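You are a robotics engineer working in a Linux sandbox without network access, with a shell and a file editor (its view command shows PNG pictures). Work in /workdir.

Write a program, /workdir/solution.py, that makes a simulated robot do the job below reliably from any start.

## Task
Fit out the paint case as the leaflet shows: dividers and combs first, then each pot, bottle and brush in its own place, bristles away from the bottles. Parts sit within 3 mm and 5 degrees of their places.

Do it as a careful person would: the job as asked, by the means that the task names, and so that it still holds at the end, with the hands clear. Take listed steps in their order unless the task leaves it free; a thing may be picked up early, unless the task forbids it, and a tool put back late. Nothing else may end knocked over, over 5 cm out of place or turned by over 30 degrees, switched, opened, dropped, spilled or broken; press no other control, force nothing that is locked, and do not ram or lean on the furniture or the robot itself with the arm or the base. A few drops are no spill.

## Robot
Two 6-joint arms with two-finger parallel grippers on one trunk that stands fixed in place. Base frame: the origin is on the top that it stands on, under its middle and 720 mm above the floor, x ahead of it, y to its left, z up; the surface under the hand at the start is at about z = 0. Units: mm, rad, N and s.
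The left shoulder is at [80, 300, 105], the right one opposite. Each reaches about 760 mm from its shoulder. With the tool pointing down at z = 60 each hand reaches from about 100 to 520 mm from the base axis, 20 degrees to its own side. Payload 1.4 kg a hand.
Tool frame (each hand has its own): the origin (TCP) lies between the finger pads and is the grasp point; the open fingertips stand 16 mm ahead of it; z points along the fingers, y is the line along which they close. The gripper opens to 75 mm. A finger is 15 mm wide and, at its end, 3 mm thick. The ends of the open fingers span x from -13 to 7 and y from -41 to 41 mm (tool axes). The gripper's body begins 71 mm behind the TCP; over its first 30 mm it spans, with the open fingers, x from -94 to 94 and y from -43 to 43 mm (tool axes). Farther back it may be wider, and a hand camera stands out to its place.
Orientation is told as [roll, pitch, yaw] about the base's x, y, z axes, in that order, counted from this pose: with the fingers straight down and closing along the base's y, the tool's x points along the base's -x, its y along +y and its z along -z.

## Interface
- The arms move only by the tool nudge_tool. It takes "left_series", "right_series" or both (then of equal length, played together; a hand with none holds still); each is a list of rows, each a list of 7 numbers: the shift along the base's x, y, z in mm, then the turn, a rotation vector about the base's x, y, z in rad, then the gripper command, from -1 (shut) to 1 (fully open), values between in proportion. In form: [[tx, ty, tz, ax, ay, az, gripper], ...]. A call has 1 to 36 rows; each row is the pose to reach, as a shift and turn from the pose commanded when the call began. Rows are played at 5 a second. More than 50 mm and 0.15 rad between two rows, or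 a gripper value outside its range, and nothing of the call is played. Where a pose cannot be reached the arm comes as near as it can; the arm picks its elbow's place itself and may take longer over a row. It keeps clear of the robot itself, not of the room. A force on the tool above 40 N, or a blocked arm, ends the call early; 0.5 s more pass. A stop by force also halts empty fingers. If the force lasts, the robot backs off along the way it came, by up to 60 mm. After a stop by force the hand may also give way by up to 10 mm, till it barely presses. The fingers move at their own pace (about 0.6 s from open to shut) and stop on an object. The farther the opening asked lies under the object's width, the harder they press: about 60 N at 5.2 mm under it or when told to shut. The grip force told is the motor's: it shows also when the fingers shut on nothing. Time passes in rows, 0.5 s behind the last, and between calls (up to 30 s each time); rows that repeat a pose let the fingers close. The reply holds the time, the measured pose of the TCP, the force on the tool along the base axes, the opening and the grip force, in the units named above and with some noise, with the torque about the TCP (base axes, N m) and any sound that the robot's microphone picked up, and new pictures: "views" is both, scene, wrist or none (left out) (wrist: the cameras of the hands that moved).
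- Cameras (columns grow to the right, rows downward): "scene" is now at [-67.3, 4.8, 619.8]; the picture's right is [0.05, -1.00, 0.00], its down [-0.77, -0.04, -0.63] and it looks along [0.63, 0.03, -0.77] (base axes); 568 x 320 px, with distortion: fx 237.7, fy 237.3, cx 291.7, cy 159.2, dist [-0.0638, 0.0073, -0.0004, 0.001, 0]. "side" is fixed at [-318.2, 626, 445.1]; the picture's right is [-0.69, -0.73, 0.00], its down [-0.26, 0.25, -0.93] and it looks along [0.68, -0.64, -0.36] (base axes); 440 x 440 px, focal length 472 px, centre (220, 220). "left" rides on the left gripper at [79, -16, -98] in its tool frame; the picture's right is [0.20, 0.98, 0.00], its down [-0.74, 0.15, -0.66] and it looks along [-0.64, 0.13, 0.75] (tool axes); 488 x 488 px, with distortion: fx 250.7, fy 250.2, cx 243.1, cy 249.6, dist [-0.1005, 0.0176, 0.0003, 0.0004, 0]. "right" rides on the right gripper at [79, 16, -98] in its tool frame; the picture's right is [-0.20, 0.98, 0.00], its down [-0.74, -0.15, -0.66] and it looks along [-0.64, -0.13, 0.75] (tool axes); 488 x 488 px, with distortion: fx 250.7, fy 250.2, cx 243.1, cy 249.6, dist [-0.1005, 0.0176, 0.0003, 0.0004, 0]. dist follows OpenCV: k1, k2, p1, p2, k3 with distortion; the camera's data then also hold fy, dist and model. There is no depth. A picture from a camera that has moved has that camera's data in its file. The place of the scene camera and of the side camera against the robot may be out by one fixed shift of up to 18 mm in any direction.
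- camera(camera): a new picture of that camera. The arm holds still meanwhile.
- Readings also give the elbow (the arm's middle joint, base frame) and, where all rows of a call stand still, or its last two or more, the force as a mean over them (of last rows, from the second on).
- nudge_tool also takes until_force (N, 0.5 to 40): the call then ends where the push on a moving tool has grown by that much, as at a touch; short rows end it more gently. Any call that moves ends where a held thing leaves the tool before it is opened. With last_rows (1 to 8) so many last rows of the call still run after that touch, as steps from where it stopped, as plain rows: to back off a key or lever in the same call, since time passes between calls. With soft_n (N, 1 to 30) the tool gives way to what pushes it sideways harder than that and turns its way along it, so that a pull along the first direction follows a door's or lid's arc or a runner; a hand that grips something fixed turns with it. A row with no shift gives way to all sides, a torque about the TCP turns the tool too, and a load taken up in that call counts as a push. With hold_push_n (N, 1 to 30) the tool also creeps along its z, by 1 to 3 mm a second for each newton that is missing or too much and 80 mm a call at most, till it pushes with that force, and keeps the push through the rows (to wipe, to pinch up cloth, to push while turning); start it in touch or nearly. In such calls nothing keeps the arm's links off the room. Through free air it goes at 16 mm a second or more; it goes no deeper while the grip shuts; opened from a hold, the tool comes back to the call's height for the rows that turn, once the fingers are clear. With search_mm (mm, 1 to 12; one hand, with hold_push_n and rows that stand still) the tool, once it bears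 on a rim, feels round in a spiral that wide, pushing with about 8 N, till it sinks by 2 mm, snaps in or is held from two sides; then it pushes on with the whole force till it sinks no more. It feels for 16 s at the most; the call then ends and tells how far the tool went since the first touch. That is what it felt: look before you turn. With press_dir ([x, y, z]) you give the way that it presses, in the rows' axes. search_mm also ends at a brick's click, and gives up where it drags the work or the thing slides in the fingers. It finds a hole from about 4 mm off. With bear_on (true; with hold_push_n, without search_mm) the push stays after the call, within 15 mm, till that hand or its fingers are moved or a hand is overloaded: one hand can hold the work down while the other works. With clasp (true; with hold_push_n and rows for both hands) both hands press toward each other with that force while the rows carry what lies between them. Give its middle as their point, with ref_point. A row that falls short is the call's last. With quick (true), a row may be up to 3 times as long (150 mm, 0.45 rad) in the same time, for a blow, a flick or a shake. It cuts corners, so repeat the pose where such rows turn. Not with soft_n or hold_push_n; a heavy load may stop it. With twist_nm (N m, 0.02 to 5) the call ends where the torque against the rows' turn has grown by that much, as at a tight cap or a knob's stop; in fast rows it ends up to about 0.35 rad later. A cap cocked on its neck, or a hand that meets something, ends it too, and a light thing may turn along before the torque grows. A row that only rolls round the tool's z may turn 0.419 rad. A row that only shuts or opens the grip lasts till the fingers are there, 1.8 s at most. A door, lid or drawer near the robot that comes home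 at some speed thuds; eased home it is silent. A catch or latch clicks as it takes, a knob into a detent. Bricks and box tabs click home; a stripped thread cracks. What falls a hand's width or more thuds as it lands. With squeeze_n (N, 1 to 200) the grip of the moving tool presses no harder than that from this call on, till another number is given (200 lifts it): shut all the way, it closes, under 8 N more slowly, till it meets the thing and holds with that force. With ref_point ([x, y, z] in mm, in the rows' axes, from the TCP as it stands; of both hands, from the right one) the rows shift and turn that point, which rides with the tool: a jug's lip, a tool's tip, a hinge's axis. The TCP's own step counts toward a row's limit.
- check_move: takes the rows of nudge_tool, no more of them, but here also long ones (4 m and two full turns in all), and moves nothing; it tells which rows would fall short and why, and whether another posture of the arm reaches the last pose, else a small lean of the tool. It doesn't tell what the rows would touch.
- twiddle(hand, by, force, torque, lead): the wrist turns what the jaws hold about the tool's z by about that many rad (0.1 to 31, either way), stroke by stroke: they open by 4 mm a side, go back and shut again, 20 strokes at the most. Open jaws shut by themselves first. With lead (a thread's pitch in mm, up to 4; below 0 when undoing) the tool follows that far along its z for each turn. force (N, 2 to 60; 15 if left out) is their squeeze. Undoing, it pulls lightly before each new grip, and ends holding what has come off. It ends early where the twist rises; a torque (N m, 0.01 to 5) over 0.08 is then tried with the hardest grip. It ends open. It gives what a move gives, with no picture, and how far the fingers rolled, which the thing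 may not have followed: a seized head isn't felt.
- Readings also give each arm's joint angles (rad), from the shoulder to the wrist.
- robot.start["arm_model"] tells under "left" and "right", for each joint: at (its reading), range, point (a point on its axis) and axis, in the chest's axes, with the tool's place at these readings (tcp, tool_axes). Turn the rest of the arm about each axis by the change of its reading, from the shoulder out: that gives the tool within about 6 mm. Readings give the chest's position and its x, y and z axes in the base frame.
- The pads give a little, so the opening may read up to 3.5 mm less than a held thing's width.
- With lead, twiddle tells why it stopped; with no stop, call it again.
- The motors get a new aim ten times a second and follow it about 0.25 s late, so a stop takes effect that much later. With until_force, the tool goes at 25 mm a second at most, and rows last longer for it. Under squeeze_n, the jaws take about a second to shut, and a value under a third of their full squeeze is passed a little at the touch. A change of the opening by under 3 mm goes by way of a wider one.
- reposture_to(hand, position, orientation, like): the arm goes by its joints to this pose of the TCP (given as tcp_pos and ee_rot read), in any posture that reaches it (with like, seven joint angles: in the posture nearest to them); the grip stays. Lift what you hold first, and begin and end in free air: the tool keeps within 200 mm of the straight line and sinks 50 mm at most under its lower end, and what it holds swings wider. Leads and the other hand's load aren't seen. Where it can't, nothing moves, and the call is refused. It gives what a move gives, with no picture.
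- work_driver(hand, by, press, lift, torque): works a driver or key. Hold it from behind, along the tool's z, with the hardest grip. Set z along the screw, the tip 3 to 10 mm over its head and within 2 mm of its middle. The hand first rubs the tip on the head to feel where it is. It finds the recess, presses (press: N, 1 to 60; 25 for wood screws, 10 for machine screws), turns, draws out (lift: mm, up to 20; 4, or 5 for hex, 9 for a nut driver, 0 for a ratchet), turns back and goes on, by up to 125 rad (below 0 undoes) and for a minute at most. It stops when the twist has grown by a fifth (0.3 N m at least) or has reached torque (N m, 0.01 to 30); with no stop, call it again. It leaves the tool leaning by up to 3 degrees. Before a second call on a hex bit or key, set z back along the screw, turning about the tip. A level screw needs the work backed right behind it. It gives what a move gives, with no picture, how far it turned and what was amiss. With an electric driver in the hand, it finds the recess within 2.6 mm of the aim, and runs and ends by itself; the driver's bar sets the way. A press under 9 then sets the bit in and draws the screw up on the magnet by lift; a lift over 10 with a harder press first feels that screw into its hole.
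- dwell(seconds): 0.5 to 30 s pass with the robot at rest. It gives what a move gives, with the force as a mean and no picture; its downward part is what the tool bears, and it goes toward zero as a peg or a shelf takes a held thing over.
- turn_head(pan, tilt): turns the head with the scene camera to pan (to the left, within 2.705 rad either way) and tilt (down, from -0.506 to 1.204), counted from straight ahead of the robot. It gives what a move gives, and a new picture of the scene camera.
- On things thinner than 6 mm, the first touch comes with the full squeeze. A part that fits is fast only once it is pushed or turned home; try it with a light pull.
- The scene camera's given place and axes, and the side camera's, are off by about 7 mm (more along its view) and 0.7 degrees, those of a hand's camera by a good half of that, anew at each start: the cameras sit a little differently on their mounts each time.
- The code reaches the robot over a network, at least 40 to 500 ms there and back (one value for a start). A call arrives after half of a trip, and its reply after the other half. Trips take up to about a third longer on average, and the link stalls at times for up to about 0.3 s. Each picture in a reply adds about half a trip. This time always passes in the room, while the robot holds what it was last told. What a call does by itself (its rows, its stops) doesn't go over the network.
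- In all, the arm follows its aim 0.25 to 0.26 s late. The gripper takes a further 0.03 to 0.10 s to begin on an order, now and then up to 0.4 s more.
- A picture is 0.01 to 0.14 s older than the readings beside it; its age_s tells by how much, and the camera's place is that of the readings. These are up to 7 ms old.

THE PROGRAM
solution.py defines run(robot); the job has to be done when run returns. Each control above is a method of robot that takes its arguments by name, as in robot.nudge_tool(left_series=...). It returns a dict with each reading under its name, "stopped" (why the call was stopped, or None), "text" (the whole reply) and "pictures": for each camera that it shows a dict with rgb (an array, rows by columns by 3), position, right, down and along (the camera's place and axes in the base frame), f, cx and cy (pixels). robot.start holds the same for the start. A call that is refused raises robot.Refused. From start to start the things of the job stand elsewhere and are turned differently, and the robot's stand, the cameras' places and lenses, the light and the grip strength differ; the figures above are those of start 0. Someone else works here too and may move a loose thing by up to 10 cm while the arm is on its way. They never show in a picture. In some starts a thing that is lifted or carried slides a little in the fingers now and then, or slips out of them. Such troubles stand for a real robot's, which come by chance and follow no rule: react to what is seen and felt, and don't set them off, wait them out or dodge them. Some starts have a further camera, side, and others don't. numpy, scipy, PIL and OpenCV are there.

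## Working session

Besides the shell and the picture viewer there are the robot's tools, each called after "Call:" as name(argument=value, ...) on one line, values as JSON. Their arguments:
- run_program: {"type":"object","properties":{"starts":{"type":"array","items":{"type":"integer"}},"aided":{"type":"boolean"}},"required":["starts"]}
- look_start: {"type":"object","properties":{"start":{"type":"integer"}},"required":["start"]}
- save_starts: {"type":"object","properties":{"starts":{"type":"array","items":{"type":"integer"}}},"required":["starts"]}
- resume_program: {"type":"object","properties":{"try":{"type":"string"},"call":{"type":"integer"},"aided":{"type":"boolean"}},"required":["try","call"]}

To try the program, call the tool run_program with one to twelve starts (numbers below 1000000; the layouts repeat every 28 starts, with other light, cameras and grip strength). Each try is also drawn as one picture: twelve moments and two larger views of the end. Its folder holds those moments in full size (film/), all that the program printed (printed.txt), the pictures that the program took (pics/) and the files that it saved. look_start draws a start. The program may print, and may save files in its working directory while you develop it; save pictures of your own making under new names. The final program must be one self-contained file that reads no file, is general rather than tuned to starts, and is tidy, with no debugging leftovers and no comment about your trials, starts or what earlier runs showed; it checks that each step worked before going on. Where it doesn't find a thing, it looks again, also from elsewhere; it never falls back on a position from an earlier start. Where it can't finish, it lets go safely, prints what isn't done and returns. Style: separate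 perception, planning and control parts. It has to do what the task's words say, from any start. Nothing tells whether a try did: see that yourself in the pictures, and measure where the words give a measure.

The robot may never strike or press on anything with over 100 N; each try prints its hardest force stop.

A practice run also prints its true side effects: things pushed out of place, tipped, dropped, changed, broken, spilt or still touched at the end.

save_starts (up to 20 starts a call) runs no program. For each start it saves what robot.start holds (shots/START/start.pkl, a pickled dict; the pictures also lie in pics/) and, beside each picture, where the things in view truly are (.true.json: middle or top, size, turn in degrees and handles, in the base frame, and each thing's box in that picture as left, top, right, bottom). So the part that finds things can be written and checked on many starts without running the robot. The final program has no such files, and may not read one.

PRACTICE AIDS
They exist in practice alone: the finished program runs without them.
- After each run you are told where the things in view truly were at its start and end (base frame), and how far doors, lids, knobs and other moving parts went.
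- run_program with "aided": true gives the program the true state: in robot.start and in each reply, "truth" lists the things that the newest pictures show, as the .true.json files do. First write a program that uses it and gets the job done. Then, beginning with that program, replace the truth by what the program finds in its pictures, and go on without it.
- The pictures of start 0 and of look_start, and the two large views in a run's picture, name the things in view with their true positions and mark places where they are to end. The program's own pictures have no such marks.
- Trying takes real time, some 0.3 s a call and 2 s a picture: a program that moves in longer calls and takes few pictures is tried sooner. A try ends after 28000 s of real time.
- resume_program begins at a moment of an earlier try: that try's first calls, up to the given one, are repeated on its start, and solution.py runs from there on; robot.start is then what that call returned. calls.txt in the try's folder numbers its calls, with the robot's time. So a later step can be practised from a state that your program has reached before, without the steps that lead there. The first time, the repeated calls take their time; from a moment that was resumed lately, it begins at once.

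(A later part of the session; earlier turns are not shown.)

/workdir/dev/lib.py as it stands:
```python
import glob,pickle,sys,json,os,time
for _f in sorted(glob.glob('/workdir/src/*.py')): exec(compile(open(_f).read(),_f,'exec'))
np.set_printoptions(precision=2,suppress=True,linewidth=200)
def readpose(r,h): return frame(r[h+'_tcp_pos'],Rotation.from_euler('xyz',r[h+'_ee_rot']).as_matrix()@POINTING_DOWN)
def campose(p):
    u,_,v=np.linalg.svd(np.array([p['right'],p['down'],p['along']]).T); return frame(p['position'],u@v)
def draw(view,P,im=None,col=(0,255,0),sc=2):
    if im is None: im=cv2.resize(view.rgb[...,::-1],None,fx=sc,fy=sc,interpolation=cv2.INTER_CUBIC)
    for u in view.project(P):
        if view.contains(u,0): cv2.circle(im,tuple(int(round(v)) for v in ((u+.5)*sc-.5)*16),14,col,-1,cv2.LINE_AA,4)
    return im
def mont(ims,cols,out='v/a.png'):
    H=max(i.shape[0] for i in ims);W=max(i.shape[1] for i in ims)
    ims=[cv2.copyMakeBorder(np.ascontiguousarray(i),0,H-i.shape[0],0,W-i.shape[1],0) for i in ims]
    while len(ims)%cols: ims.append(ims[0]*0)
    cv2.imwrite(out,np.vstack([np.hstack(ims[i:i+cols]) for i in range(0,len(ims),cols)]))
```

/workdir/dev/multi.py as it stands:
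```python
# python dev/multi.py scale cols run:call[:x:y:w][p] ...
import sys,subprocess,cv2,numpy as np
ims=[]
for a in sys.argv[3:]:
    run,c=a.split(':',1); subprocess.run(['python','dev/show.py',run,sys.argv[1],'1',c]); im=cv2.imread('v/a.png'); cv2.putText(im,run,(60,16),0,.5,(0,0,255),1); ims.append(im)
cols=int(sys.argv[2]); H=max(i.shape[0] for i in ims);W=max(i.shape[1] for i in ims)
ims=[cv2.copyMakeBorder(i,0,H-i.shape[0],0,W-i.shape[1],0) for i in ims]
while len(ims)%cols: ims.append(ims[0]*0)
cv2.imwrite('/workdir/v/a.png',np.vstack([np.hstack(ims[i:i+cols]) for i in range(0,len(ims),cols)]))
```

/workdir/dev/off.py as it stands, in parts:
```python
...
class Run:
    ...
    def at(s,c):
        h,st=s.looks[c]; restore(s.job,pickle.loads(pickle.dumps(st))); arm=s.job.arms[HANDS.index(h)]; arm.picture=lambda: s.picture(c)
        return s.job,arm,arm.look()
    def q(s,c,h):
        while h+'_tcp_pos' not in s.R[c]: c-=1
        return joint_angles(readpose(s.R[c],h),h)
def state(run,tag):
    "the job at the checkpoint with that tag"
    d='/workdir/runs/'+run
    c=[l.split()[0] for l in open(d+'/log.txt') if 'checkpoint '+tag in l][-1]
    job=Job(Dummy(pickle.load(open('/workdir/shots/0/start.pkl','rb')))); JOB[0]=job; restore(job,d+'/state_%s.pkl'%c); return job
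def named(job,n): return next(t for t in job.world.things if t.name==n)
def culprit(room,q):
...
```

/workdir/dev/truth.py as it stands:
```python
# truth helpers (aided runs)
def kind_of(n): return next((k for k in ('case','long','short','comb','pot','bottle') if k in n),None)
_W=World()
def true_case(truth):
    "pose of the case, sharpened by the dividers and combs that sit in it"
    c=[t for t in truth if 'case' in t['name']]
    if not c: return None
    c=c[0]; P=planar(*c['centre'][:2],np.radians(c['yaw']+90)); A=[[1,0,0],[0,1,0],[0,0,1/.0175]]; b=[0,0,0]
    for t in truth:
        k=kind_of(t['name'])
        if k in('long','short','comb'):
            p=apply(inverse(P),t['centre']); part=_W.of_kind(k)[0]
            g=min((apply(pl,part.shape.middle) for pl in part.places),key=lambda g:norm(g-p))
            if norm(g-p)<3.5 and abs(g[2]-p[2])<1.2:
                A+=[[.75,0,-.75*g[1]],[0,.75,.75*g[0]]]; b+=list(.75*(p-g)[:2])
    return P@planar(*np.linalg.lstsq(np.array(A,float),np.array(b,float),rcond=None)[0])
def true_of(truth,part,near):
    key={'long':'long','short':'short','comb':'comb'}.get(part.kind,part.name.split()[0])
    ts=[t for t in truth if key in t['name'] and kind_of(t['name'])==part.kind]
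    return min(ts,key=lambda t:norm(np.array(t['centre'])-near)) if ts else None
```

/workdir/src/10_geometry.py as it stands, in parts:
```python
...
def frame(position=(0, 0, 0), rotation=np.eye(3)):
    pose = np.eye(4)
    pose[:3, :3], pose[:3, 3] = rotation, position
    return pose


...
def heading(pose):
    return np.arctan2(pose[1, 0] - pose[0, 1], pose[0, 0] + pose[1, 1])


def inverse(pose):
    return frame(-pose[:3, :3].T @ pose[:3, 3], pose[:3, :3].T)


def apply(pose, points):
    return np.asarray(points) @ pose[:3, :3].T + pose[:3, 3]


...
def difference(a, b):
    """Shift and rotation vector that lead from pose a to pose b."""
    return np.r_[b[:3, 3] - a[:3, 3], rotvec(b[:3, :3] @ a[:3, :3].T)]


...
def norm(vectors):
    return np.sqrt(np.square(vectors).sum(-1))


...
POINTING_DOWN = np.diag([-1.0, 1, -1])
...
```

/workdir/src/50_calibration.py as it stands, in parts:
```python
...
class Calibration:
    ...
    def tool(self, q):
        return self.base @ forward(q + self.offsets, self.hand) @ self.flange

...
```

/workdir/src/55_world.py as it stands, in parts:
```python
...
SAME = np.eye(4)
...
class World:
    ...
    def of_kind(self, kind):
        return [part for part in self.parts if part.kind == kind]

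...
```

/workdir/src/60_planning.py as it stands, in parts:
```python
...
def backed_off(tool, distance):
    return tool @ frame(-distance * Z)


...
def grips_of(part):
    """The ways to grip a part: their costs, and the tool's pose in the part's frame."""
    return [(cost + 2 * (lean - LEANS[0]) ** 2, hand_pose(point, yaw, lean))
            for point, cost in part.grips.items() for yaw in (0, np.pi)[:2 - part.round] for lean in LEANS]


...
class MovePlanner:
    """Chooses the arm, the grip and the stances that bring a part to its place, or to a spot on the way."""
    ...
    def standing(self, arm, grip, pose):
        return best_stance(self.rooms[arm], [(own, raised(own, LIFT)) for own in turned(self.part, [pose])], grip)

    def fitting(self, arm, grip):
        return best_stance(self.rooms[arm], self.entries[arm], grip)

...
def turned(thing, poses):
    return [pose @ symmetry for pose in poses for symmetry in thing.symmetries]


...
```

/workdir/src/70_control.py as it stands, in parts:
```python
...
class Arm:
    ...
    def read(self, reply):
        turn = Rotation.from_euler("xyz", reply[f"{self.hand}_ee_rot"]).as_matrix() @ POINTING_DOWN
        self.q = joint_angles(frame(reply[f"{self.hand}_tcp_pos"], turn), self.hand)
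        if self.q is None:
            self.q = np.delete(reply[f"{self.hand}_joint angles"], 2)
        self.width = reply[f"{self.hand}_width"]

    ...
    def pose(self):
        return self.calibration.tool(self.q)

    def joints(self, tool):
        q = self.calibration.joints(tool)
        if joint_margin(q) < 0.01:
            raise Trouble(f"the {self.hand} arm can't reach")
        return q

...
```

```bash
cd /workdir && export OMP_NUM_THREADS=1 OPENBLAS_NUM_THREADS=1 && cat dev/loose.py; python dev/loose.py 027 2.0 | cut -c1-200
```

```text
# python dev/loose.py run : joint-based residual at home against the measured error, for pots and brushes
import sys,glob,re,numpy as np
np.set_printoptions(precision=1,suppress=True,linewidth=200)
A={'pot':[],'brush':[]}
for d in sorted(glob.glob('/workdir/runs/'+sys.argv[1]+'_*')):
    home=None; trim={}
    for l in open(d+'/log.txt'):
        m=re.match(r'\d+ plan .* (left|right) ',l)
        if m: hand=m[1]
        m=re.match(r'\d+ +home \S+ \[(.*)\]',l)
        if m: home=np.array(m[1].split(),float)
        m=re.match(r'(\d+) inspected (\w+ (pot|brush)) \[(.*)\]',l)
        if m and home is not None:
            e=np.array(m[4].split(),float); A[m[3]].append(np.r_[home[:3],e[:2],e[:2]-home[:2]])
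            if len(sys.argv)>2 and np.abs(A[m[3]][-1][5:]).max()>float(sys.argv[2]): print(d[-7:],m[1],m[2],hand,home[:3],e[:2],e[:2]-home[:2])
            home=None
for k,a in A.items():
    a=np.array(a); print(k,len(a),'home xyz, measured xy, diff xy: mean',a.mean(0),'sd',a.std(0))
start18 300 red pot left [-0.1  0.   1.2] [-0.2  2.6] [-0.2  2.5]
start18 368 orange pot left [-0.4 -0.2  0.8] [-0.3  1.9] [0.1 2.2]
start18 1058 blue brush left [ 1.5 -1.2  2.9] [-0.5 -1.4] [-2.  -0.2]
start20 892 purple pot left [-0.4 -0.5  2.7] [0.3 2.1] [0.7 2.7]
start20 1081 red brush left [-0.2  0.7  2.7] [-0.7 -2. ] [-0.6 -2.6]
start22 366 green pot right [0.8 0.2 2. ] [ 2.8 -2.4] [ 2.  -2.6]
start22 586 red brush left [ 0.8 -1.2  3.2] [-1.2 -1.4] [-2.  -0.2]
start23 424 red pot right [-0.9 -0.5  0.9] [-3.5 -0.2] [-2.6  0.3]
start25 312 red pot right [0.1 0.  1.6] [-0.9 -2. ] [-0.9 -2.1]
start26 310 red pot left [-0.2  0.1  2. ] [0.1 3.3] [0.4 3.2]
start27 599 blue brush left [ 0.5 -1.1  3.7] [-0.5 -4. ] [-1.  -2.9]
start27 655 green brush left [ 0.3 -0.1  2.9] [ 0.7 -2.5] [ 0.4 -2.5]
start27 679 green brush left [0.2 0.7 2.6] [ 0.6 -1.4] [ 0.4 -2. ]
pot 66 home xyz, measured xy, diff xy: mean [-0.  -0.   1.   0.2  0.5  0.2  0.5] sd [0.5 0.5 0.7 0.9 1.3 0.8 1.1]
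brush 47 home xyz, measured xy, diff xy: mean [ 0.2 -0.   2.3  0.  -0.6 -0.2 -0.6] sd [0.5 0.9 1.  0.7 1.2 0.9 0.9]
```

```bash
cd /workdir && export OMP_NUM_THREADS=1 OPENBLAS_NUM_THREADS=1 && cat > dev/t.py <<'E'
exec(open('dev/off.py').read()); exec(open('dev/truth.py').read())
r=Run('027_start24')
for c in (259,262,263,264,266,269,270,282,301):
    job,arm,v=r.at(266); T=arm.calibration.tool(r.q(c,'left')); t=true_of(r.R[c]['truth'],named(job,'comb 2'),T[:3,3]); print(c,T[:3,3],t['centre'],t['yaw'],t['tilt'],apply(inverse(T),t['centre']))
r=Run('027_start23')
for c in (370,376,379):
    if c in r.looks:
        job,arm,v=r.at(c); print(c,[(p.name,p.pose[:3,3],round(heading(p.pose),2),p.sure) for p in job.world.of_kind('comb')])
print([(t['centre'],t['yaw']) for t in r.R[379]['truth'] if 'comb' in t['name']])
job=state('027_start20','done brown bottle'); w=job.world; part=named(job,'oil bottle'); part.place=part.places[0]; m=MovePlanner(w,job.arms,part); arm=job.arms[1]; print(part.pose[:3,3],[(t.name,t.pose[:2,3]) for t in w.standing() if t.known and norm(t.pose[:2,3]-part.pose[:2,3])<170])
for c,g in grips_of(part):
    best=[]
    for k,P in enumerate(turned(part,[part.pose])):
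        qs=[arm.calibration.joints(x) for x in (P@g,backed_off(P@g,60))]
        if max(map(strain,qs))<np.inf: best.append((min(m.rooms[arm].at(q) for q in qs),k,qs))
    if best: b=max(best,key=lambda x:x[0]); print('%.2f'%difference(SAME,g@frame(rotation=POINTING_DOWN))[4],len(best),b[1],b[2][0],[culprit(m.rooms[arm],q) for q in b[2]],'fit %.1f'%m.fitting(arm,g)[0])
E
python dev/t.py; python dev/multi.py 1 3 027_start24:259 027_start24:266 027_start24:266p; awk '$1>=345 && $1<=380' runs/027_start23/log.txt | grep -E "comb|found" | cut -c1-120 | head
```

```text
259 [ 44.46 121.78  88.48] [32.0, 120.0, 15.0] -68.0 0 [-2.59  4.1  74.39]
262 [ 31.   119.1   28.16] [32.0, 121.0, 15.0] -68.0 0 [-4.27  1.53 12.53]
263 [ 31.99 118.71  53.52] [32.0, 120.0, 40.0] -68.0 1 [-3.22  1.4  13.12]
264 [285.83 110.77  69.95] [286.0, 110.0, 60.0] -83.0 0 [-2.04 -0.74  9.75]
266 [286.14 110.67  70.05] [287.0, 109.0, 60.0] -83.0 0 [-2.65 -1.71  9.73]
269 [285.39 114.35  35.99] [286.0, 113.0, 27.0] -83.0 11 [-3.37 -0.26  8.46]
270 [285.82 111.69  34.08] [286.0, 111.0, 25.0] -83.0 6 [-2.77 -0.6   8.66]
282 [287.75 109.91  71.09] [288.0, 110.0, 61.0] -83.0 5 [-3.11  0.15  9.6 ]
301 [282.51 110.47  48.56] [281.0, 109.0, 43.0] -81.0 23 [-0.34 -0.54  5.91]
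370 [('comb 1', array([337.  , -45.15,   6.35]), np.float64(-0.02), True), ('comb 2', array([280.3 ,  -5.88,  -0.34]), np.float64(1.6), True)]
379 [('comb 1', array([336.78, -45.61,   5.5 ]), np.float64(-0.02), True), ('comb 2', array([280.3 ,  -5.88,  -0.34]), np.float64(1.6), False)]
[([335.0, -43.0, 20.0], -92.0), ([227.0, -135.0, 15.0], 15.0)]
[ 146.18 -275.74   -2.02] [('oil bottle', array([ 146.18, -275.74]))]
-0.15 8 22 [ 0.08 -0.66  2.56  1.18  1.62  0.61] ['-11.7 own shoulder [  9. -48. -85.]', '-12.0 own shoulder [  7. -46. -47.]'] fit 1.9
0.00 9 22 [-0.02 -0.5   2.51  1.2   1.54  0.52] ['-1.9 own shoulder cam', '1.3 own shoulder [  7. -48. -58.]'] fit inf
-0.30 6 23 [ 0.21 -0.83  2.61  1.15  1.67  0.47] ['-22.0 own shoulder cam', '-16.6 own shoulder [  7. -41. -45.]'] fit 0.6
-0.45 4 23 [ 0.37 -0.99  2.66  1.16  1.8   0.6 ] ['-25.1 own shoulder cam', '-27.9 own shoulder [  7. -42. -39.]'] fit 0.1
-0.60 1 1 [ 0.07 -1.27  2.73  1.15  1.43 -0.14] ['-63.4 own shoulder cam', '-31.1 own shoulder cam'] fit 0.0
349 plan comb 1 right 1.16 False [ 0.  0. 26.  0.  0.  0.]
353   locate ['comb 1'] e0.90 c0.77 s1.66 sh0.83 [ 0.16  1.85  1.75  0.24 -0.37  0.65] 0.7s
361   locate ['comb 1'] e0.87 c0.80 s0.88 sh0.48 [ 0.32 -0.16  0.67  0.03  0.05  0.03] 0.6s
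361 checkpoint lined up comb 1 wall 1532
370   locate ['comb 1'] e0.93 c0.57 s1.21 sh0.69 [-0.27 -0.32  0.29 -0.29  0.32 -0.02] 0.3s
370   measured comb 1 [-0.19 -0.24  0.29 -0.29  0.32 -0.02]
370 inspected comb 1 [-0.19 -0.24  0.29 -0.29  0.32 -0.02]
370 checkpoint done comb 1 wall 1563
370 plan comb 2 None inf False None
370 TROUBLE comb 2 the comb 2 is out of reach
```

View /workdir/v/a.png

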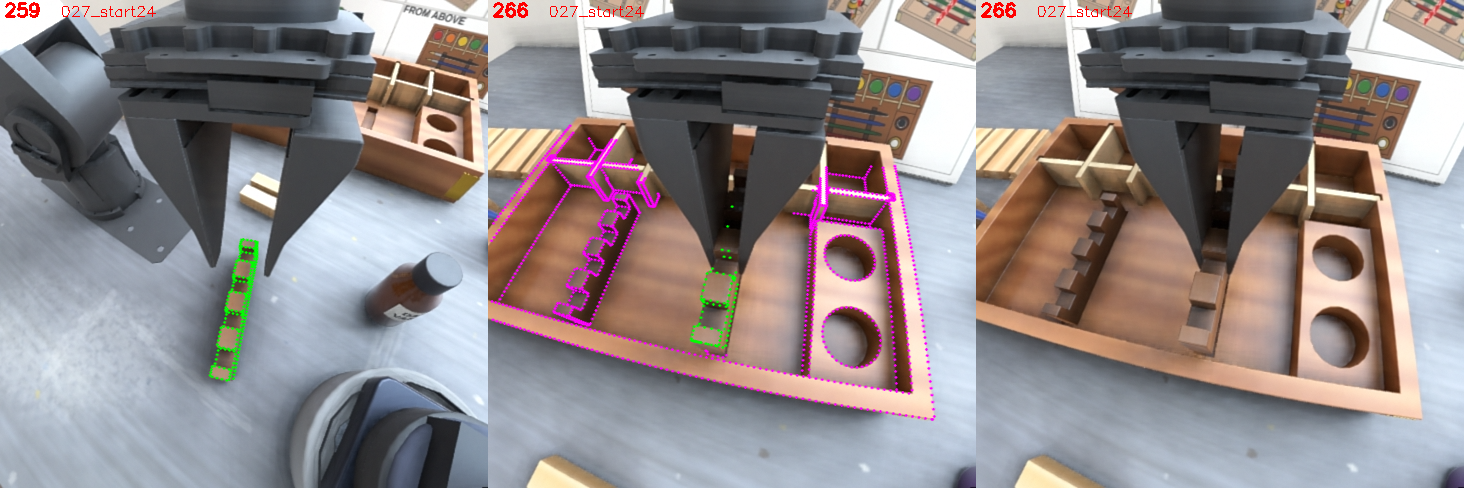

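```bash
cd /workdir; wc -l src/*; cat src/10* src/20* src/30*
```

```text
   179 src/10_geometry.py
   165 src/20_shapes.py
   165 src/30_models.py
   183 src/40_view.py
   195 src/45_locate.py
    69 src/50_calibration.py
   122 src/55_world.py
   321 src/60_planning.py
   158 src/70_control.py
   502 src/80_job.py
    10 src/90_run.py
  2069 total
"""Fits out the paint case: dividers, combs, pots, bottles and brushes.

Parts of the program:
  geometry    frames, the arm's kinematics and the shapes of the things
  perception  finds the things in pictures and calibrates the arms on the case
  planning    chooses hands, grips, viewpoints and clear paths
  control     moves the arms, grips, and feels the parts into their places
  job         the order of work, its checks and its second attempts

Units are mm, rad and N. Poses are 4 x 4 matrices. The case's frame has its origin
under its middle, x towards its back wall and y to the left.
"""
import collections
import itertools

import cv2
import numpy as np
from scipy.optimize import least_squares
from scipy.spatial import ConvexHull, cKDTree
from scipy.spatial.transform import Rotation

# =============================================================================
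# Geometry: frames
# =============================================================================

X, Y, Z = np.eye(3)
RANDOM = np.random.default_rng(0)


def rot(vector):
    """The rotation matrix of a rotation vector."""
    return cv2.Rodrigues(np.asarray(vector, float))[0]


def rotvec(matrix):
    return Rotation.from_matrix(matrix[:3, :3]).as_rotvec()


def frame(position=(0, 0, 0), rotation=np.eye(3)):
    pose = np.eye(4)
    pose[:3, :3], pose[:3, 3] = rotation, position
    return pose


def planar(x, y, yaw=0.0, z=0.0):
    return frame((x, y, z), rot(yaw * Z))


def heading(pose):
    return np.arctan2(pose[1, 0] - pose[0, 1], pose[0, 0] + pose[1, 1])


def inverse(pose):
    return frame(-pose[:3, :3].T @ pose[:3, 3], pose[:3, :3].T)


def apply(pose, points):
    return np.asarray(points) @ pose[:3, :3].T + pose[:3, 3]


def twist(motion, pivot=(0, 0, 0)):
    """A shift motion[:3] and a turn motion[3:] about the pivot."""
    turn = rot(motion[3:])
    return frame(np.add(pivot, motion[:3]) - turn @ pivot, turn)


def difference(a, b):
    """Shift and rotation vector that lead from pose a to pose b."""
    return np.r_[b[:3, 3] - a[:3, 3], rotvec(b[:3, :3] @ a[:3, :3].T)]


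def between(a, b, share):
    return twist(difference(a, b) * share, a[:3, 3]) @ a


def raised(pose, height):
    return frame(height * Z) @ pose


def levelled(pose, height):
    return planar(*pose[:2, 3], heading(pose), height)


def norm(vectors):
    return np.sqrt(np.square(vectors).sum(-1))


def unit(vectors):
    return vectors / np.maximum(norm(vectors), 1e-9)[..., None]


def grid(*axes):
    return np.stack(np.meshgrid(*axes, indexing="ij"), -1).reshape(-1, len(axes)).astype(float)


def circle(count, phase=0.0):
    angles = phase + np.arange(count) * 2 * np.pi / count
    return np.c_[np.cos(angles), np.sin(angles), np.zeros(count)]


def spread(a, b, spacing):
    """Evenly spaced points on the line from a to b, short of its ends."""
    a, b = np.asarray(a, float), np.asarray(b, float)
    count = max(1, int(norm(b - a) / spacing))
    return a + (b - a) * ((np.arange(count) + 0.5) / count)[:, None]


# =============================================================================
# Geometry: the arms (the right one mirrors the left one)
# =============================================================================

HANDS = ("left", "right")
MIRROR = {"left": np.eye(4), "right": np.diag([1.0, -1, 1, 1])}
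ARM_BASE = np.array([60.0, 300, 105])
SHOULDER_OUT, UPPER_ARM, FOREARM, ELBOW_BEND, WRIST_LINK = 20.0, 264.0, 252.3, 0.24, 74.0
TCP_FROM_WRIST = np.array([44.0, 0, 166.3])
JOINT_RANGE = np.array([[-2.583, 3.019], [-1.536, 2.059], [0.3, 3.054],
                        [-1.536, 1.536], [0.035, 3.107], [-2.059, 2.059]])
JOINT_STIFFNESS = np.array([80.0, 80, 80, 10, 10, 10]) * 1000  # N mm / rad
JOINT_PLAY = np.array([4, 9, 5, 4.5, 5.5, 5.5]) / 1000  # how far friction lets a joint trail its aim
HOME = np.array([0, 0.45, 1.29, 1.41, np.pi / 2, 0])
FULL_OPENING = 75.0
POINTING_DOWN = np.diag([-1.0, 1, -1])
CAMERA_MOUNT = {"left": frame((78.62, -16.31, -97.6), rot((-0.5995, -0.4881, 1.3036))),
                "right": frame((78.62, 16.31, -97.6), rot((-0.5149, -0.6325, 1.6899)))}


def chain(q, hand):
    """The tool's pose, and a point on each joint's axis."""
    swing = rot(-q[0] * Z)
    pitch = np.cumsum(q[1:4]) - (0, ELBOW_BEND, 0)
    links = np.c_[np.sin(pitch), np.zeros(3), np.cos(pitch)] * [[UPPER_ARM], [FOREARM], [WRIST_LINK]]
    joints = ARM_BASE + np.cumsum(np.vstack([0 * X, SHOULDER_OUT * X, links, 0 * X]), 0) @ swing.T
    turn = swing @ rot(pitch[2] * Y) @ rot((np.pi / 2 - q[4]) * X) @ rot(-q[5] * Z)
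    mirror = MIRROR[hand]
    return mirror @ frame(joints[5] + turn @ TCP_FROM_WRIST, turn) @ mirror, apply(mirror, joints)


def forward(q, hand):
    return chain(q, hand)[0]


def jacobian(q, hand, point):
    """The motion of the tool about a point in its frame, for each joint."""
    here = forward(q, hand) @ frame(point)
    return np.array([difference(here, forward(q + 1e-4 * e, hand) @ frame(point)) for e in np.eye(6)]).T / 1e-4


def joint_angles(pose, hand):
    """The elbow-up posture for a tool pose, or None beyond the arm's length."""
    pose = MIRROR[hand] @ pose @ MIRROR[hand]
    across, along = pose[:3, 0], pose[:3, 2]
    wrist = pose[:3, 3] - pose[:3, :3] @ TCP_FROM_WRIST - ARM_BASE
    azimuth = np.arctan2(wrist[1], wrist[0])
    outward = np.array([np.cos(azimuth), np.sin(azimuth), 0])
    sideways = np.array([-outward[1], outward[0], 0])
    pitch = np.arctan2(along @ outward, along[2]) % (2 * np.pi)
    front = np.sin(pitch) * Z - np.cos(pitch) * outward
    u = wrist @ outward - SHOULDER_OUT - WRIST_LINK * np.sin(pitch)
    v = wrist[2] - WRIST_LINK * np.cos(pitch)
    cosine = (u * u + v * v - UPPER_ARM ** 2 - FOREARM ** 2) / (2 * UPPER_ARM * FOREARM)
    if abs(cosine) >= 1:
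        return None
    bend = np.arccos(cosine)
    shoulder = np.arctan2(u, v) - np.arctan2(FOREARM * np.sin(bend), UPPER_ARM + FOREARM * cosine)
    elbow = bend + ELBOW_BEND
    return np.array([-azimuth, shoulder, elbow, pitch - shoulder - elbow,
                     np.arccos(np.clip(-along @ sideways, -1, 1)),
                     np.arctan2(-pose[:3, 1] @ front, -across @ front)])


def joint_margin(q):
    return -1.0 if q is None else min((q - JOINT_RANGE[:, 0]).min(), (JOINT_RANGE[:, 1] - q).min())


def hand_pose(position, yaw=0.0, lean=0.0, roll=0.0):
    """A pose with the fingers down, leaning towards the direction yaw."""
    return frame(position, rot(yaw * Z) @ rot(-lean * Y) @ rot(roll * X) @ POINTING_DOWN)


# =============================================================================
# Geometry: shapes
# =============================================================================

BEVEL = 0.17  # how far inside its sharp edge a wooden edge shows


class Solid:
    """A union of convex pieces, each given by its corners."""

    def __init__(self, corner_sets):
        self.corner_sets = [np.asarray(corners, float) for corners in corner_sets]
        faces = [np.unique(ConvexHull(corners).equations.round(6), axis=0) for corners in self.corner_sets]
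        most = max(map(len, faces))
        self.planes = np.array([np.resize(planes, (most, 4)) for planes in faces])
        self.corners = np.vstack(self.corner_sets)
        low, high = self.corners.min(0), self.corners.max(0)
        self.middle, self.size = (low + high) / 2, high - low
        self.radius = norm(self.size) / 2
        self.paint = {}

    def painted(self, rule):
        """Colours the surface: rule is a colour's name, or gives one for each point (x, y, z)."""
        points = self.cloud(np.clip(self.radius / 12, 4, 20))
        names = np.array([rule if isinstance(rule, str) else rule(*point) for point in points])
        self.paint = {name: points[names == name] for name in dict.fromkeys(names) if name}
        return self

    def distance(self, points):
        """Distance from the surface, negative inside; it errs on the short side."""
        levels = self.planes[..., :3] @ points.T + self.planes[..., 3:]
        return levels.max(1).min(0)

    def hides(self, eye, points, grow=-0.05):
        """Whether the solid, grown by so much, lies between the eye and each point."""
        rays, centre = points - eye, self.middle - eye
        hidden = centre @ centre - (rays @ centre) ** 2 / (rays * rays).sum(1) < (self.radius + 2 * grow + 1) ** 2
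        if hidden.any():
            rate = self.planes[..., :3] @ rays[hidden].T
            room = grow - self.planes[..., :3] @ eye - self.planes[..., 3]
            reach = room[..., None] / np.where(np.abs(rate) < 1e-9, 1e-9, rate)
            enter = np.where(rate <= -1e-9, reach, -np.inf).max(1)
            leave = np.where(rate > -1e-9, reach, np.inf).min(1)
            hidden[hidden] = ((enter < leave) & (enter < 1) & (leave > 0)).any(0)
        return hidden

    def cloud(self, spacing):
        """Points that cover the edges and faces."""
        points = []
        for corners in self.corner_sets:
            for a, b, c in corners[ConvexHull(corners).simplices]:
                steps = int(max(norm(b - a), norm(c - a), norm(c - b)) / spacing * 1.5) + 1
                weights = grid(*[np.linspace(0, 1, steps + 1)] * 2)
                points.append(a + weights[weights.sum(1) < 1.001] @ (b - a, c - a))
        points = np.vstack(points)
        points = np.vstack([self.corners, points[RANDOM.permutation(len(points))]])
        return points[np.unique(np.floor((points - self.middle) / spacing), axis=0, return_index=True)[1]]


class Blocks(Solid):
    """Boxes with boxes cut out of them, each as ((x0, x1), (y0, y1), (z0, z1))."""

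    def __init__(self, boxes, cuts=(), rings=(), spacing=3.0):
        boxes, cuts = (np.array(b, float).reshape(-1, 3, 2) for b in (boxes, cuts))
        self.marks = [np.unique(np.r_[boxes[:, axis].ravel(), cuts[:, axis].ravel()]) for axis in range(3)]
        self.filled = np.zeros([len(marks) + 1 for marks in self.marks], bool)
        for group, value in ((boxes, True), (cuts, False)):
            for box in group:
                self.filled[tuple(slice(*(np.searchsorted(m, span) + 1)) for m, span in zip(self.marks, box))] = value
        super().__init__([grid(*box) for box in self._pieces()])
        rows = [(point, unit(b - a)) for a, b in self._edges() for point in spread(a, b, min(spacing, norm(b - a) / 4.5))]
        for x, y, z, radius in rings:
            rows += [((x, y, z) + radius * out, np.cross(Z, out)) for out in circle(36)]
        self.edge_points, self.edge_directions = np.array(rows).transpose(1, 0, 2)
        inward = sum(np.outer(self.distance(self.edge_points + 0.1 * way) < 0, way) for way in grid(*[(-1, 1)] * 3))
        self.bevelled = self.edge_points + BEVEL * np.sign(inward)

    def _pieces(self):
        left = self.filled.copy()
        while left.any():
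            low = np.array(np.unravel_index(left.argmax(), left.shape))
            high = low + 1
            for step in np.eye(3, dtype=int):
                while self.filled[tuple(map(slice, low, high + step))].all():
                    high = high + step
            left[tuple(map(slice, low, high))] = False
            yield [(marks[a - 1], marks[b - 1]) for marks, a, b in zip(self.marks, low, high)]

    def _edges(self):
        """The two ends of each edge: an odd number of the four cells round it is filled."""
        for a in range(3):
            b, c = (a + 1) % 3, (a + 2) % 3
            cells = self.filled.transpose(a, b, c)
            odd = cells[:, :-1, :-1] ^ cells[:, 1:, :-1] ^ cells[:, :-1, 1:] ^ cells[:, 1:, 1:]
            for j, k in np.ndindex(odd.shape[1:]):
                for ends in self.marks[a][np.flatnonzero(np.diff(odd[:, j, k]))].reshape(-1, 2):
                    edge = np.zeros((2, 3))
                    edge[:, a], edge[:, b], edge[:, c] = ends, self.marks[b][j], self.marks[c][k]
                    yield edge

    def edges(self, eye):
        """Points and directions of the edges that the eye sees."""
        seen = ~self.hides(eye, self.edge_points)
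        return self.bevelled[seen], self.edge_directions[seen]


class Turned(Solid):
    """A body of revolution, from convex runs of (radius, height), with the rings that show on it.

    Its axis is z, turned by the given rotation.
    """

    def __init__(self, runs, rings, turn=np.eye(3), spacing=2.5):
        super().__init__([np.vstack([r * circle(16) + z * Z for r, z in run]) @ turn.T for run in runs])
        self.runs, self.turn, self.spacing = runs, turn, spacing
        outward = [circle(max(40, int(2 * np.pi * radius / spacing))) for radius, _ in rings]
        self.ring_points = np.vstack([radius * out + z * Z for (radius, z), out in zip(rings, outward)])
        self.ring_directions = np.cross(Z, np.vstack(outward))

    def edges(self, eye):
        points, directions = [self.ring_points], [self.ring_directions]
        x, y, height = eye @ self.turn
        for run in self.runs:
            for (r0, z0), (r1, z1) in zip(run, run[1:]):
                cosine = (r0 + (r1 - r0) / (z1 - z0) * (height - z0)) / max(np.hypot(x, y), 1e-6)
                for side in (-1, 1) if abs(cosine) < 1 else ():
                    out = circle(1, np.arctan2(y, x) + side * np.arccos(cosine))[0]
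                    a, b = r0 * out + z0 * Z, r1 * out + z1 * Z
                    points.append(spread(a, b, self.spacing))
                    directions.append(np.tile(unit(b - a), (len(points[-1]), 1)))
        points, directions = np.vstack(points) @ self.turn.T, np.vstack(directions) @ self.turn.T
        seen = ~self.hides(eye, points)
        return points[seen], directions[seen]


class Group:
    """Several shapes, each with its pose, taken as one."""

    def __init__(self, members):
        self.members = members
        self.corner_sets = [apply(pose, corners) for shape, pose in members for corners in shape.corner_sets]
        low, high = np.vstack(self.corner_sets).min(0), np.vstack(self.corner_sets).max(0)
        self.middle, self.size, self.radius = (low + high) / 2, high - low, norm(high - low) / 2
        self.paint = {}
        for shape, pose in members:
            for name, points in shape.paint.items():
                self.paint[name] = np.vstack([self.paint.get(name, np.zeros((0, 3))), apply(pose, points)])

    def hides(self, eye, points, grow=-0.05, but=None):
        hidden = np.zeros(len(points), bool)
        for shape, pose in (member for member in self.members if member is not but):
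            back = inverse(pose)
            hidden[~hidden] = shape.hides(apply(back, eye), apply(back, points[~hidden]), grow)
        return hidden

    def edges(self, eye):
        points, directions = [], []
        for member in self.members:
            shape, pose = member
            own, along = shape.edges(apply(inverse(pose), eye))
            seen = ~self.hides(eye, apply(pose, own), -1.5 * BEVEL, but=member)
            points.append(apply(pose, own[seen]))
            directions.append(along[seen] @ pose[:3, :3].T)
        return np.vstack(points), np.vstack(directions)

# =============================================================================
# Geometry: the things of the job, and the robot's bulk
# =============================================================================

ANY = (-200, 200)
RIM, FLOOR, GROOVE_FLOOR, BLOCK_TOP = 44.0, 12.0, 5.0, 30.0
LONG_SLOT = 36.8
CROSS_SLOTS = (90, 45, 0, -45, -90)
GROOVES = (60, -35)
POT_CELLS = {"red": 113.6, "orange": 67.5, "yellow": 22.5, "green": -22.5, "blue": -67.5, "purple": -113.6}
BOTTLE_HOLES = {"brown": -8.1, "oil": -59.1}
BRUSH_NOTCHES = {"black": 3, "blue": -21, "green": -45, "red": -69}


def about(middle, width):
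    return middle - width / 2, middle + width / 2


def post(*levels):
    """An upright convex body from (x, y, z, radius) levels."""
    return np.vstack([(x, y, z) + radius * circle(12) for x, y, z, radius in levels])


CASE = Blocks([[(-95, 95), (-145, 145), (0, RIM)]],
              [[(-85, 85), (-88, 135), (FLOOR, 60)], [(17.8, 85), (-135, 135), (FLOOR, 60)],
               [(-85, 85), (-135, 135), (BLOCK_TOP, 60)], [about(LONG_SLOT, 5.8), (-139.4, 139.4), (FLOOR, 60)],
               *[[(17.8, 89.4), about(y, 5.8), (FLOOR, 60)] for y in CROSS_SLOTS],
               *[[(-81.4, 15.4), about(y, 12.8), (GROOVE_FLOOR, 60)] for y in GROOVES]],
              [(x, -111, BLOCK_TOP, 16.6) for x in BOTTLE_HOLES.values()]).painted("red wood")
LONG_DIVIDER = Blocks([[(-139, 139), (-2.5, 2.5), (0, 30)]],
                      [[about(x, 5.8), ANY, (14.6, 60)] for x in CROSS_SLOTS]).painted("pale wood")
SHORT_DIVIDER = Blocks([[(-33.5, 33.5), (-2.5, 2.5), (0, 30)]],
                       [[about(-18.5, 5.8), ANY, (-9, 15.4)]], spacing=2).painted("pale wood")
COMB = Blocks([[(-48, 48), (-6, 6), (0, 30)]],
              [[about(x, 11), ANY, (21, 60)] for x in (-36, -12, 12, 36)], spacing=2.5).painted("dark wood")
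STAND = Blocks([[(-30, 30), (-16, 16), (0, 13.5)]], [[ANY, (-3.4, 3.4), (5, 60)]]).painted("pale wood")
RACK_SLOTS = (72, 36, 0, -36, -72)
RACK = Blocks([[(-32, 32), (-84, 84), (0, 13.5)]],
              [[ANY, about(y, 6.8), (5, 60)] for y in RACK_SLOTS]).painted("wood")
BRUSH_SEATS = [planar(2.9, y, 0, 20) for y in (-54, -18, 18, 54)]
BRUSH_RACK = Blocks([[(-58.3, 41.5), (-68, 68), (0, 5)], *[[about(x, 10), (-68, 68), (0, 20)] for x in (-53.3, 36.5)]],
                    [[ANY, about(seat[1, 3], 10), (15.6, 60)] for seat in BRUSH_SEATS]).painted("wood")


def pot_shape(colour):
    shape = Turned([[(17.2, 0), (18.1, 2.5), (18.1, 41), (17.7, 43)], [(17.7, 43), (17.7, 55.5), (14.8, 56.4)]],
                   [(17.3, 0.4), (17.72, 43.3), (17.8, 55.5), (14.87, 56.45)])
    return shape.painted(lambda x, y, z: colour if z < 42 or np.hypot(x, y) < 14 else "black" if z > 44 else "")


def bottle_shape(colour, cap):
    shape = Turned([[(15.2, 0), (16.1, 2.5), (16.1, 50), (7.6, 60)], [(10.4, 60), (10.4, 74)]],
                   [(15.4, 0.4), (10.45, 60.2), (10.5, 73.8)])
    return shape.painted(lambda x, y, z: cap if z > 61 else colour if z < 52 else "")


def brush_shape(colour=""):
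    """Its axis is x, with the bristles towards +x."""
    neck = {"red": 1.4, "blue": 3.4, "black": 4.1}.get(colour, 2.8)
    shape = Turned([[(1.9, -95), (4.25, -72), (4.3, 49), (neck, 70)], [(neck, 70), (neck + 0.75, 78), (0.55, 95)]],
                   [(1.9, -95), (4.35, 44), (neck, 70)], turn=rot(np.pi / 2 * Y))
    return shape.painted(lambda x, y, z: colour if x < 42 else "pale wood" if 72 < x < 88 else "")


def leaflet_shape():
    """The leaning sheet, with the origin under the middle of its foot."""
    sheet = Blocks([[(0, 1.5), (-210, 210), (0, 297)]], spacing=8).painted("white")
    return Group([(sheet, frame(rotation=rot(0.436 * Y)))])


LEAFLET = leaflet_shape()
LEAFLET_ROOM = Solid([[(x, y, z) for y in (-210, 210) for x, z in ((0, 0), (126, 270), (200, 0), (200, 270))]])

FINGER_LEVELS = ((15.5, -4, 2.6), (-12, -26, 7.4), (-50, -48, 24), (-62, -52, 26))  # z, far x, thickness
FINGERS = {side: Solid([[(x, side * y, z) for z, far, thick in levels for x in (far, 7) for y in (0, thick)]
                        for levels in (FINGER_LEVELS[:2], FINGER_LEVELS[1:])]) for side in (-1, 1)}
PALM = Solid([grid((-90, 9), (-48, 48), (-60, -85)), post((-44, 0, -85, 34), (-44, 0, -195, 34))])
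TRUNK = Solid([post((0, 0, 0, 52), (0, 0, 50, 52), (0, 0, 105, 36)), post((0, 0, 100, 24), (-130, 0, 560, 24)),
               *[post((60, y, 0, 38), (60, y, 60, 38)) for y in (-300, 300)],
               *[grid((24, 96), about(y, 202), (0, 3)) for y in (-300, 300)]])
WALL = Solid([grid((660, 900), (-900, 900), (0, 900))])
NEXT_DOOR = Solid([grid((80, 400), (-1200, -610), (0, 280))])  # the next workplace's leaflet, from the case
SHOULDER, SHOULDER_ROOM = ({hand: Solid([post((60, y, 45, 55 + gap), (60, y, 165 + gap, 60 + gap))])
                            for hand, y in zip(HANDS, (300, -300))} for gap in (0, 22))


def gripper_shape(opening):
    fingers = [(shape, frame(side * opening / 2 * Y)) for side, shape in FINGERS.items()]
    return Group([*fingers, (PALM, np.eye(4))])


def arm_shape(q, hand):
    tool, joints = chain(q, hand)
    ball = np.vstack([np.eye(3), -np.eye(3), unit(grid(*[(-1, 1)] * 3))])
    ends = [*joints[:5], apply(tool, (-20, 0, -40))]
    return Solid([np.vstack([a + 48 * ball, b + 48 * ball]) for a, b in zip(ends, ends[1:])])


class Thing:
    """Something on the table. Its seat is its pose in its holder (a thing or an arm), or in the world.

    It is sure once it has been seen from close by, till something tells otherwise.
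    """

    def __init__(self, name, shape, turns=1, kind=""):
        self.name, self.shape, self.turns, self.kind = name, shape, turns, kind
        self.symmetries = [planar(0, 0, 2 * np.pi * k / turns) for k in range(turns)]
        if kind == "brush":
            self.symmetries = [frame(rotation=rot(roll * X)) for roll in (0, 0.2, -0.2, 0.4, -0.4)]
        self.rest = -shape.corners[:, 2].min()
        self.holder = self.seat = None
        self.sure = False

    @property
    def known(self):
        return self.seat is not None and (self.holder is None or self.holder.known)

    @property
    def pose(self):
        return self.seat if self.holder is None else self.holder.pose @ self.seat

    def put(self, pose, holder=None):
        self.holder, self.seat = holder, pose if holder is None else inverse(holder.pose) @ pose


class Part(Thing):
    """A thing to be fitted.

    places: its pose in the case, or several to choose from. width: between the fingers.
    grips: the points at which it may be gripped, with their costs.
    mouth: the height in the case of its origin as it begins to enter its place.
    """

    def __init__(self, name, kind, shape, places, turns, width, grips, mouth):
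        super().__init__(name, shape, turns, kind)
        self.places, self.width, self.grips, self.mouth = places, width, grips, mouth
        self.round = turns > 2
        self.bulk = shape.cloud(8)
        self.loose = kind in ("pot", "brush")  # its place leaves it more room than the job does
        self.place, self.fitted = places[0], False
        self.grip = None  # the tool's pose in its frame, as planned
        self.origin = None, None  # the holder and the seat that it was taken from
        self.trim = np.zeros(2)  # how far beside its place to aim


def leaflet_parts():
    """The parts in the order of the leaflet's steps."""
    across = np.pi / 2
    parts = [Part("long divider", "long", LONG_DIVIDER, [planar(LONG_SLOT, 0, across, FLOOR)], 2, 5,
                  {(x, 0, 28): 0.3 * (abs(x) > 45) for x in (-22.5, 22.5, -67.5, 67.5)}, RIM)]
    parts += [Part(f"short divider {k + 1}", "short", SHORT_DIVIDER,
                   [planar(LONG_SLOT + 18.5, y, 0, FLOOR) for y in CROSS_SLOTS], 1, 5, {(3, 0, 29): 0}, RIM)
              for k in range(5)]
    parts += [Part(f"comb {k + 1}", "comb", COMB, [planar(-33, y, 0, GROOVE_FLOOR) for y in GROOVES], 2, 12,
                   {(0, 0, 26): 0}, FLOOR) for k in range(2)]
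    parts += [Part(f"{colour} pot", "pot", pot_shape(colour), [planar(62.1, y, 0, FLOOR)], 24, 36,
                   {(0, 0, 56): 0, (0, 0, 47): 0.8}, RIM)
              for colour, y in POT_CELLS.items()]
    parts += [Part(f"{colour} bottle", "bottle", bottle_shape(colour, cap), [planar(x, -111, 0, FLOOR)], 24, 32,
                   {(0, 0, 50): 0}, BLOCK_TOP) for (colour, x), cap in zip(BOTTLE_HOLES.items(), ("black", "white"))]
    parts += [Part(f"{colour} brush", "brush", brush_shape(colour), [planar(x, 23.5, across, 30.4)], 1, 8.8,
                   {(-10, 0, 8): 0, (14, 0, 8): 0.2, (-10, 0, 13): 2.5}, 37.0) for colour, x in BRUSH_NOTCHES.items()]
    return parts
```

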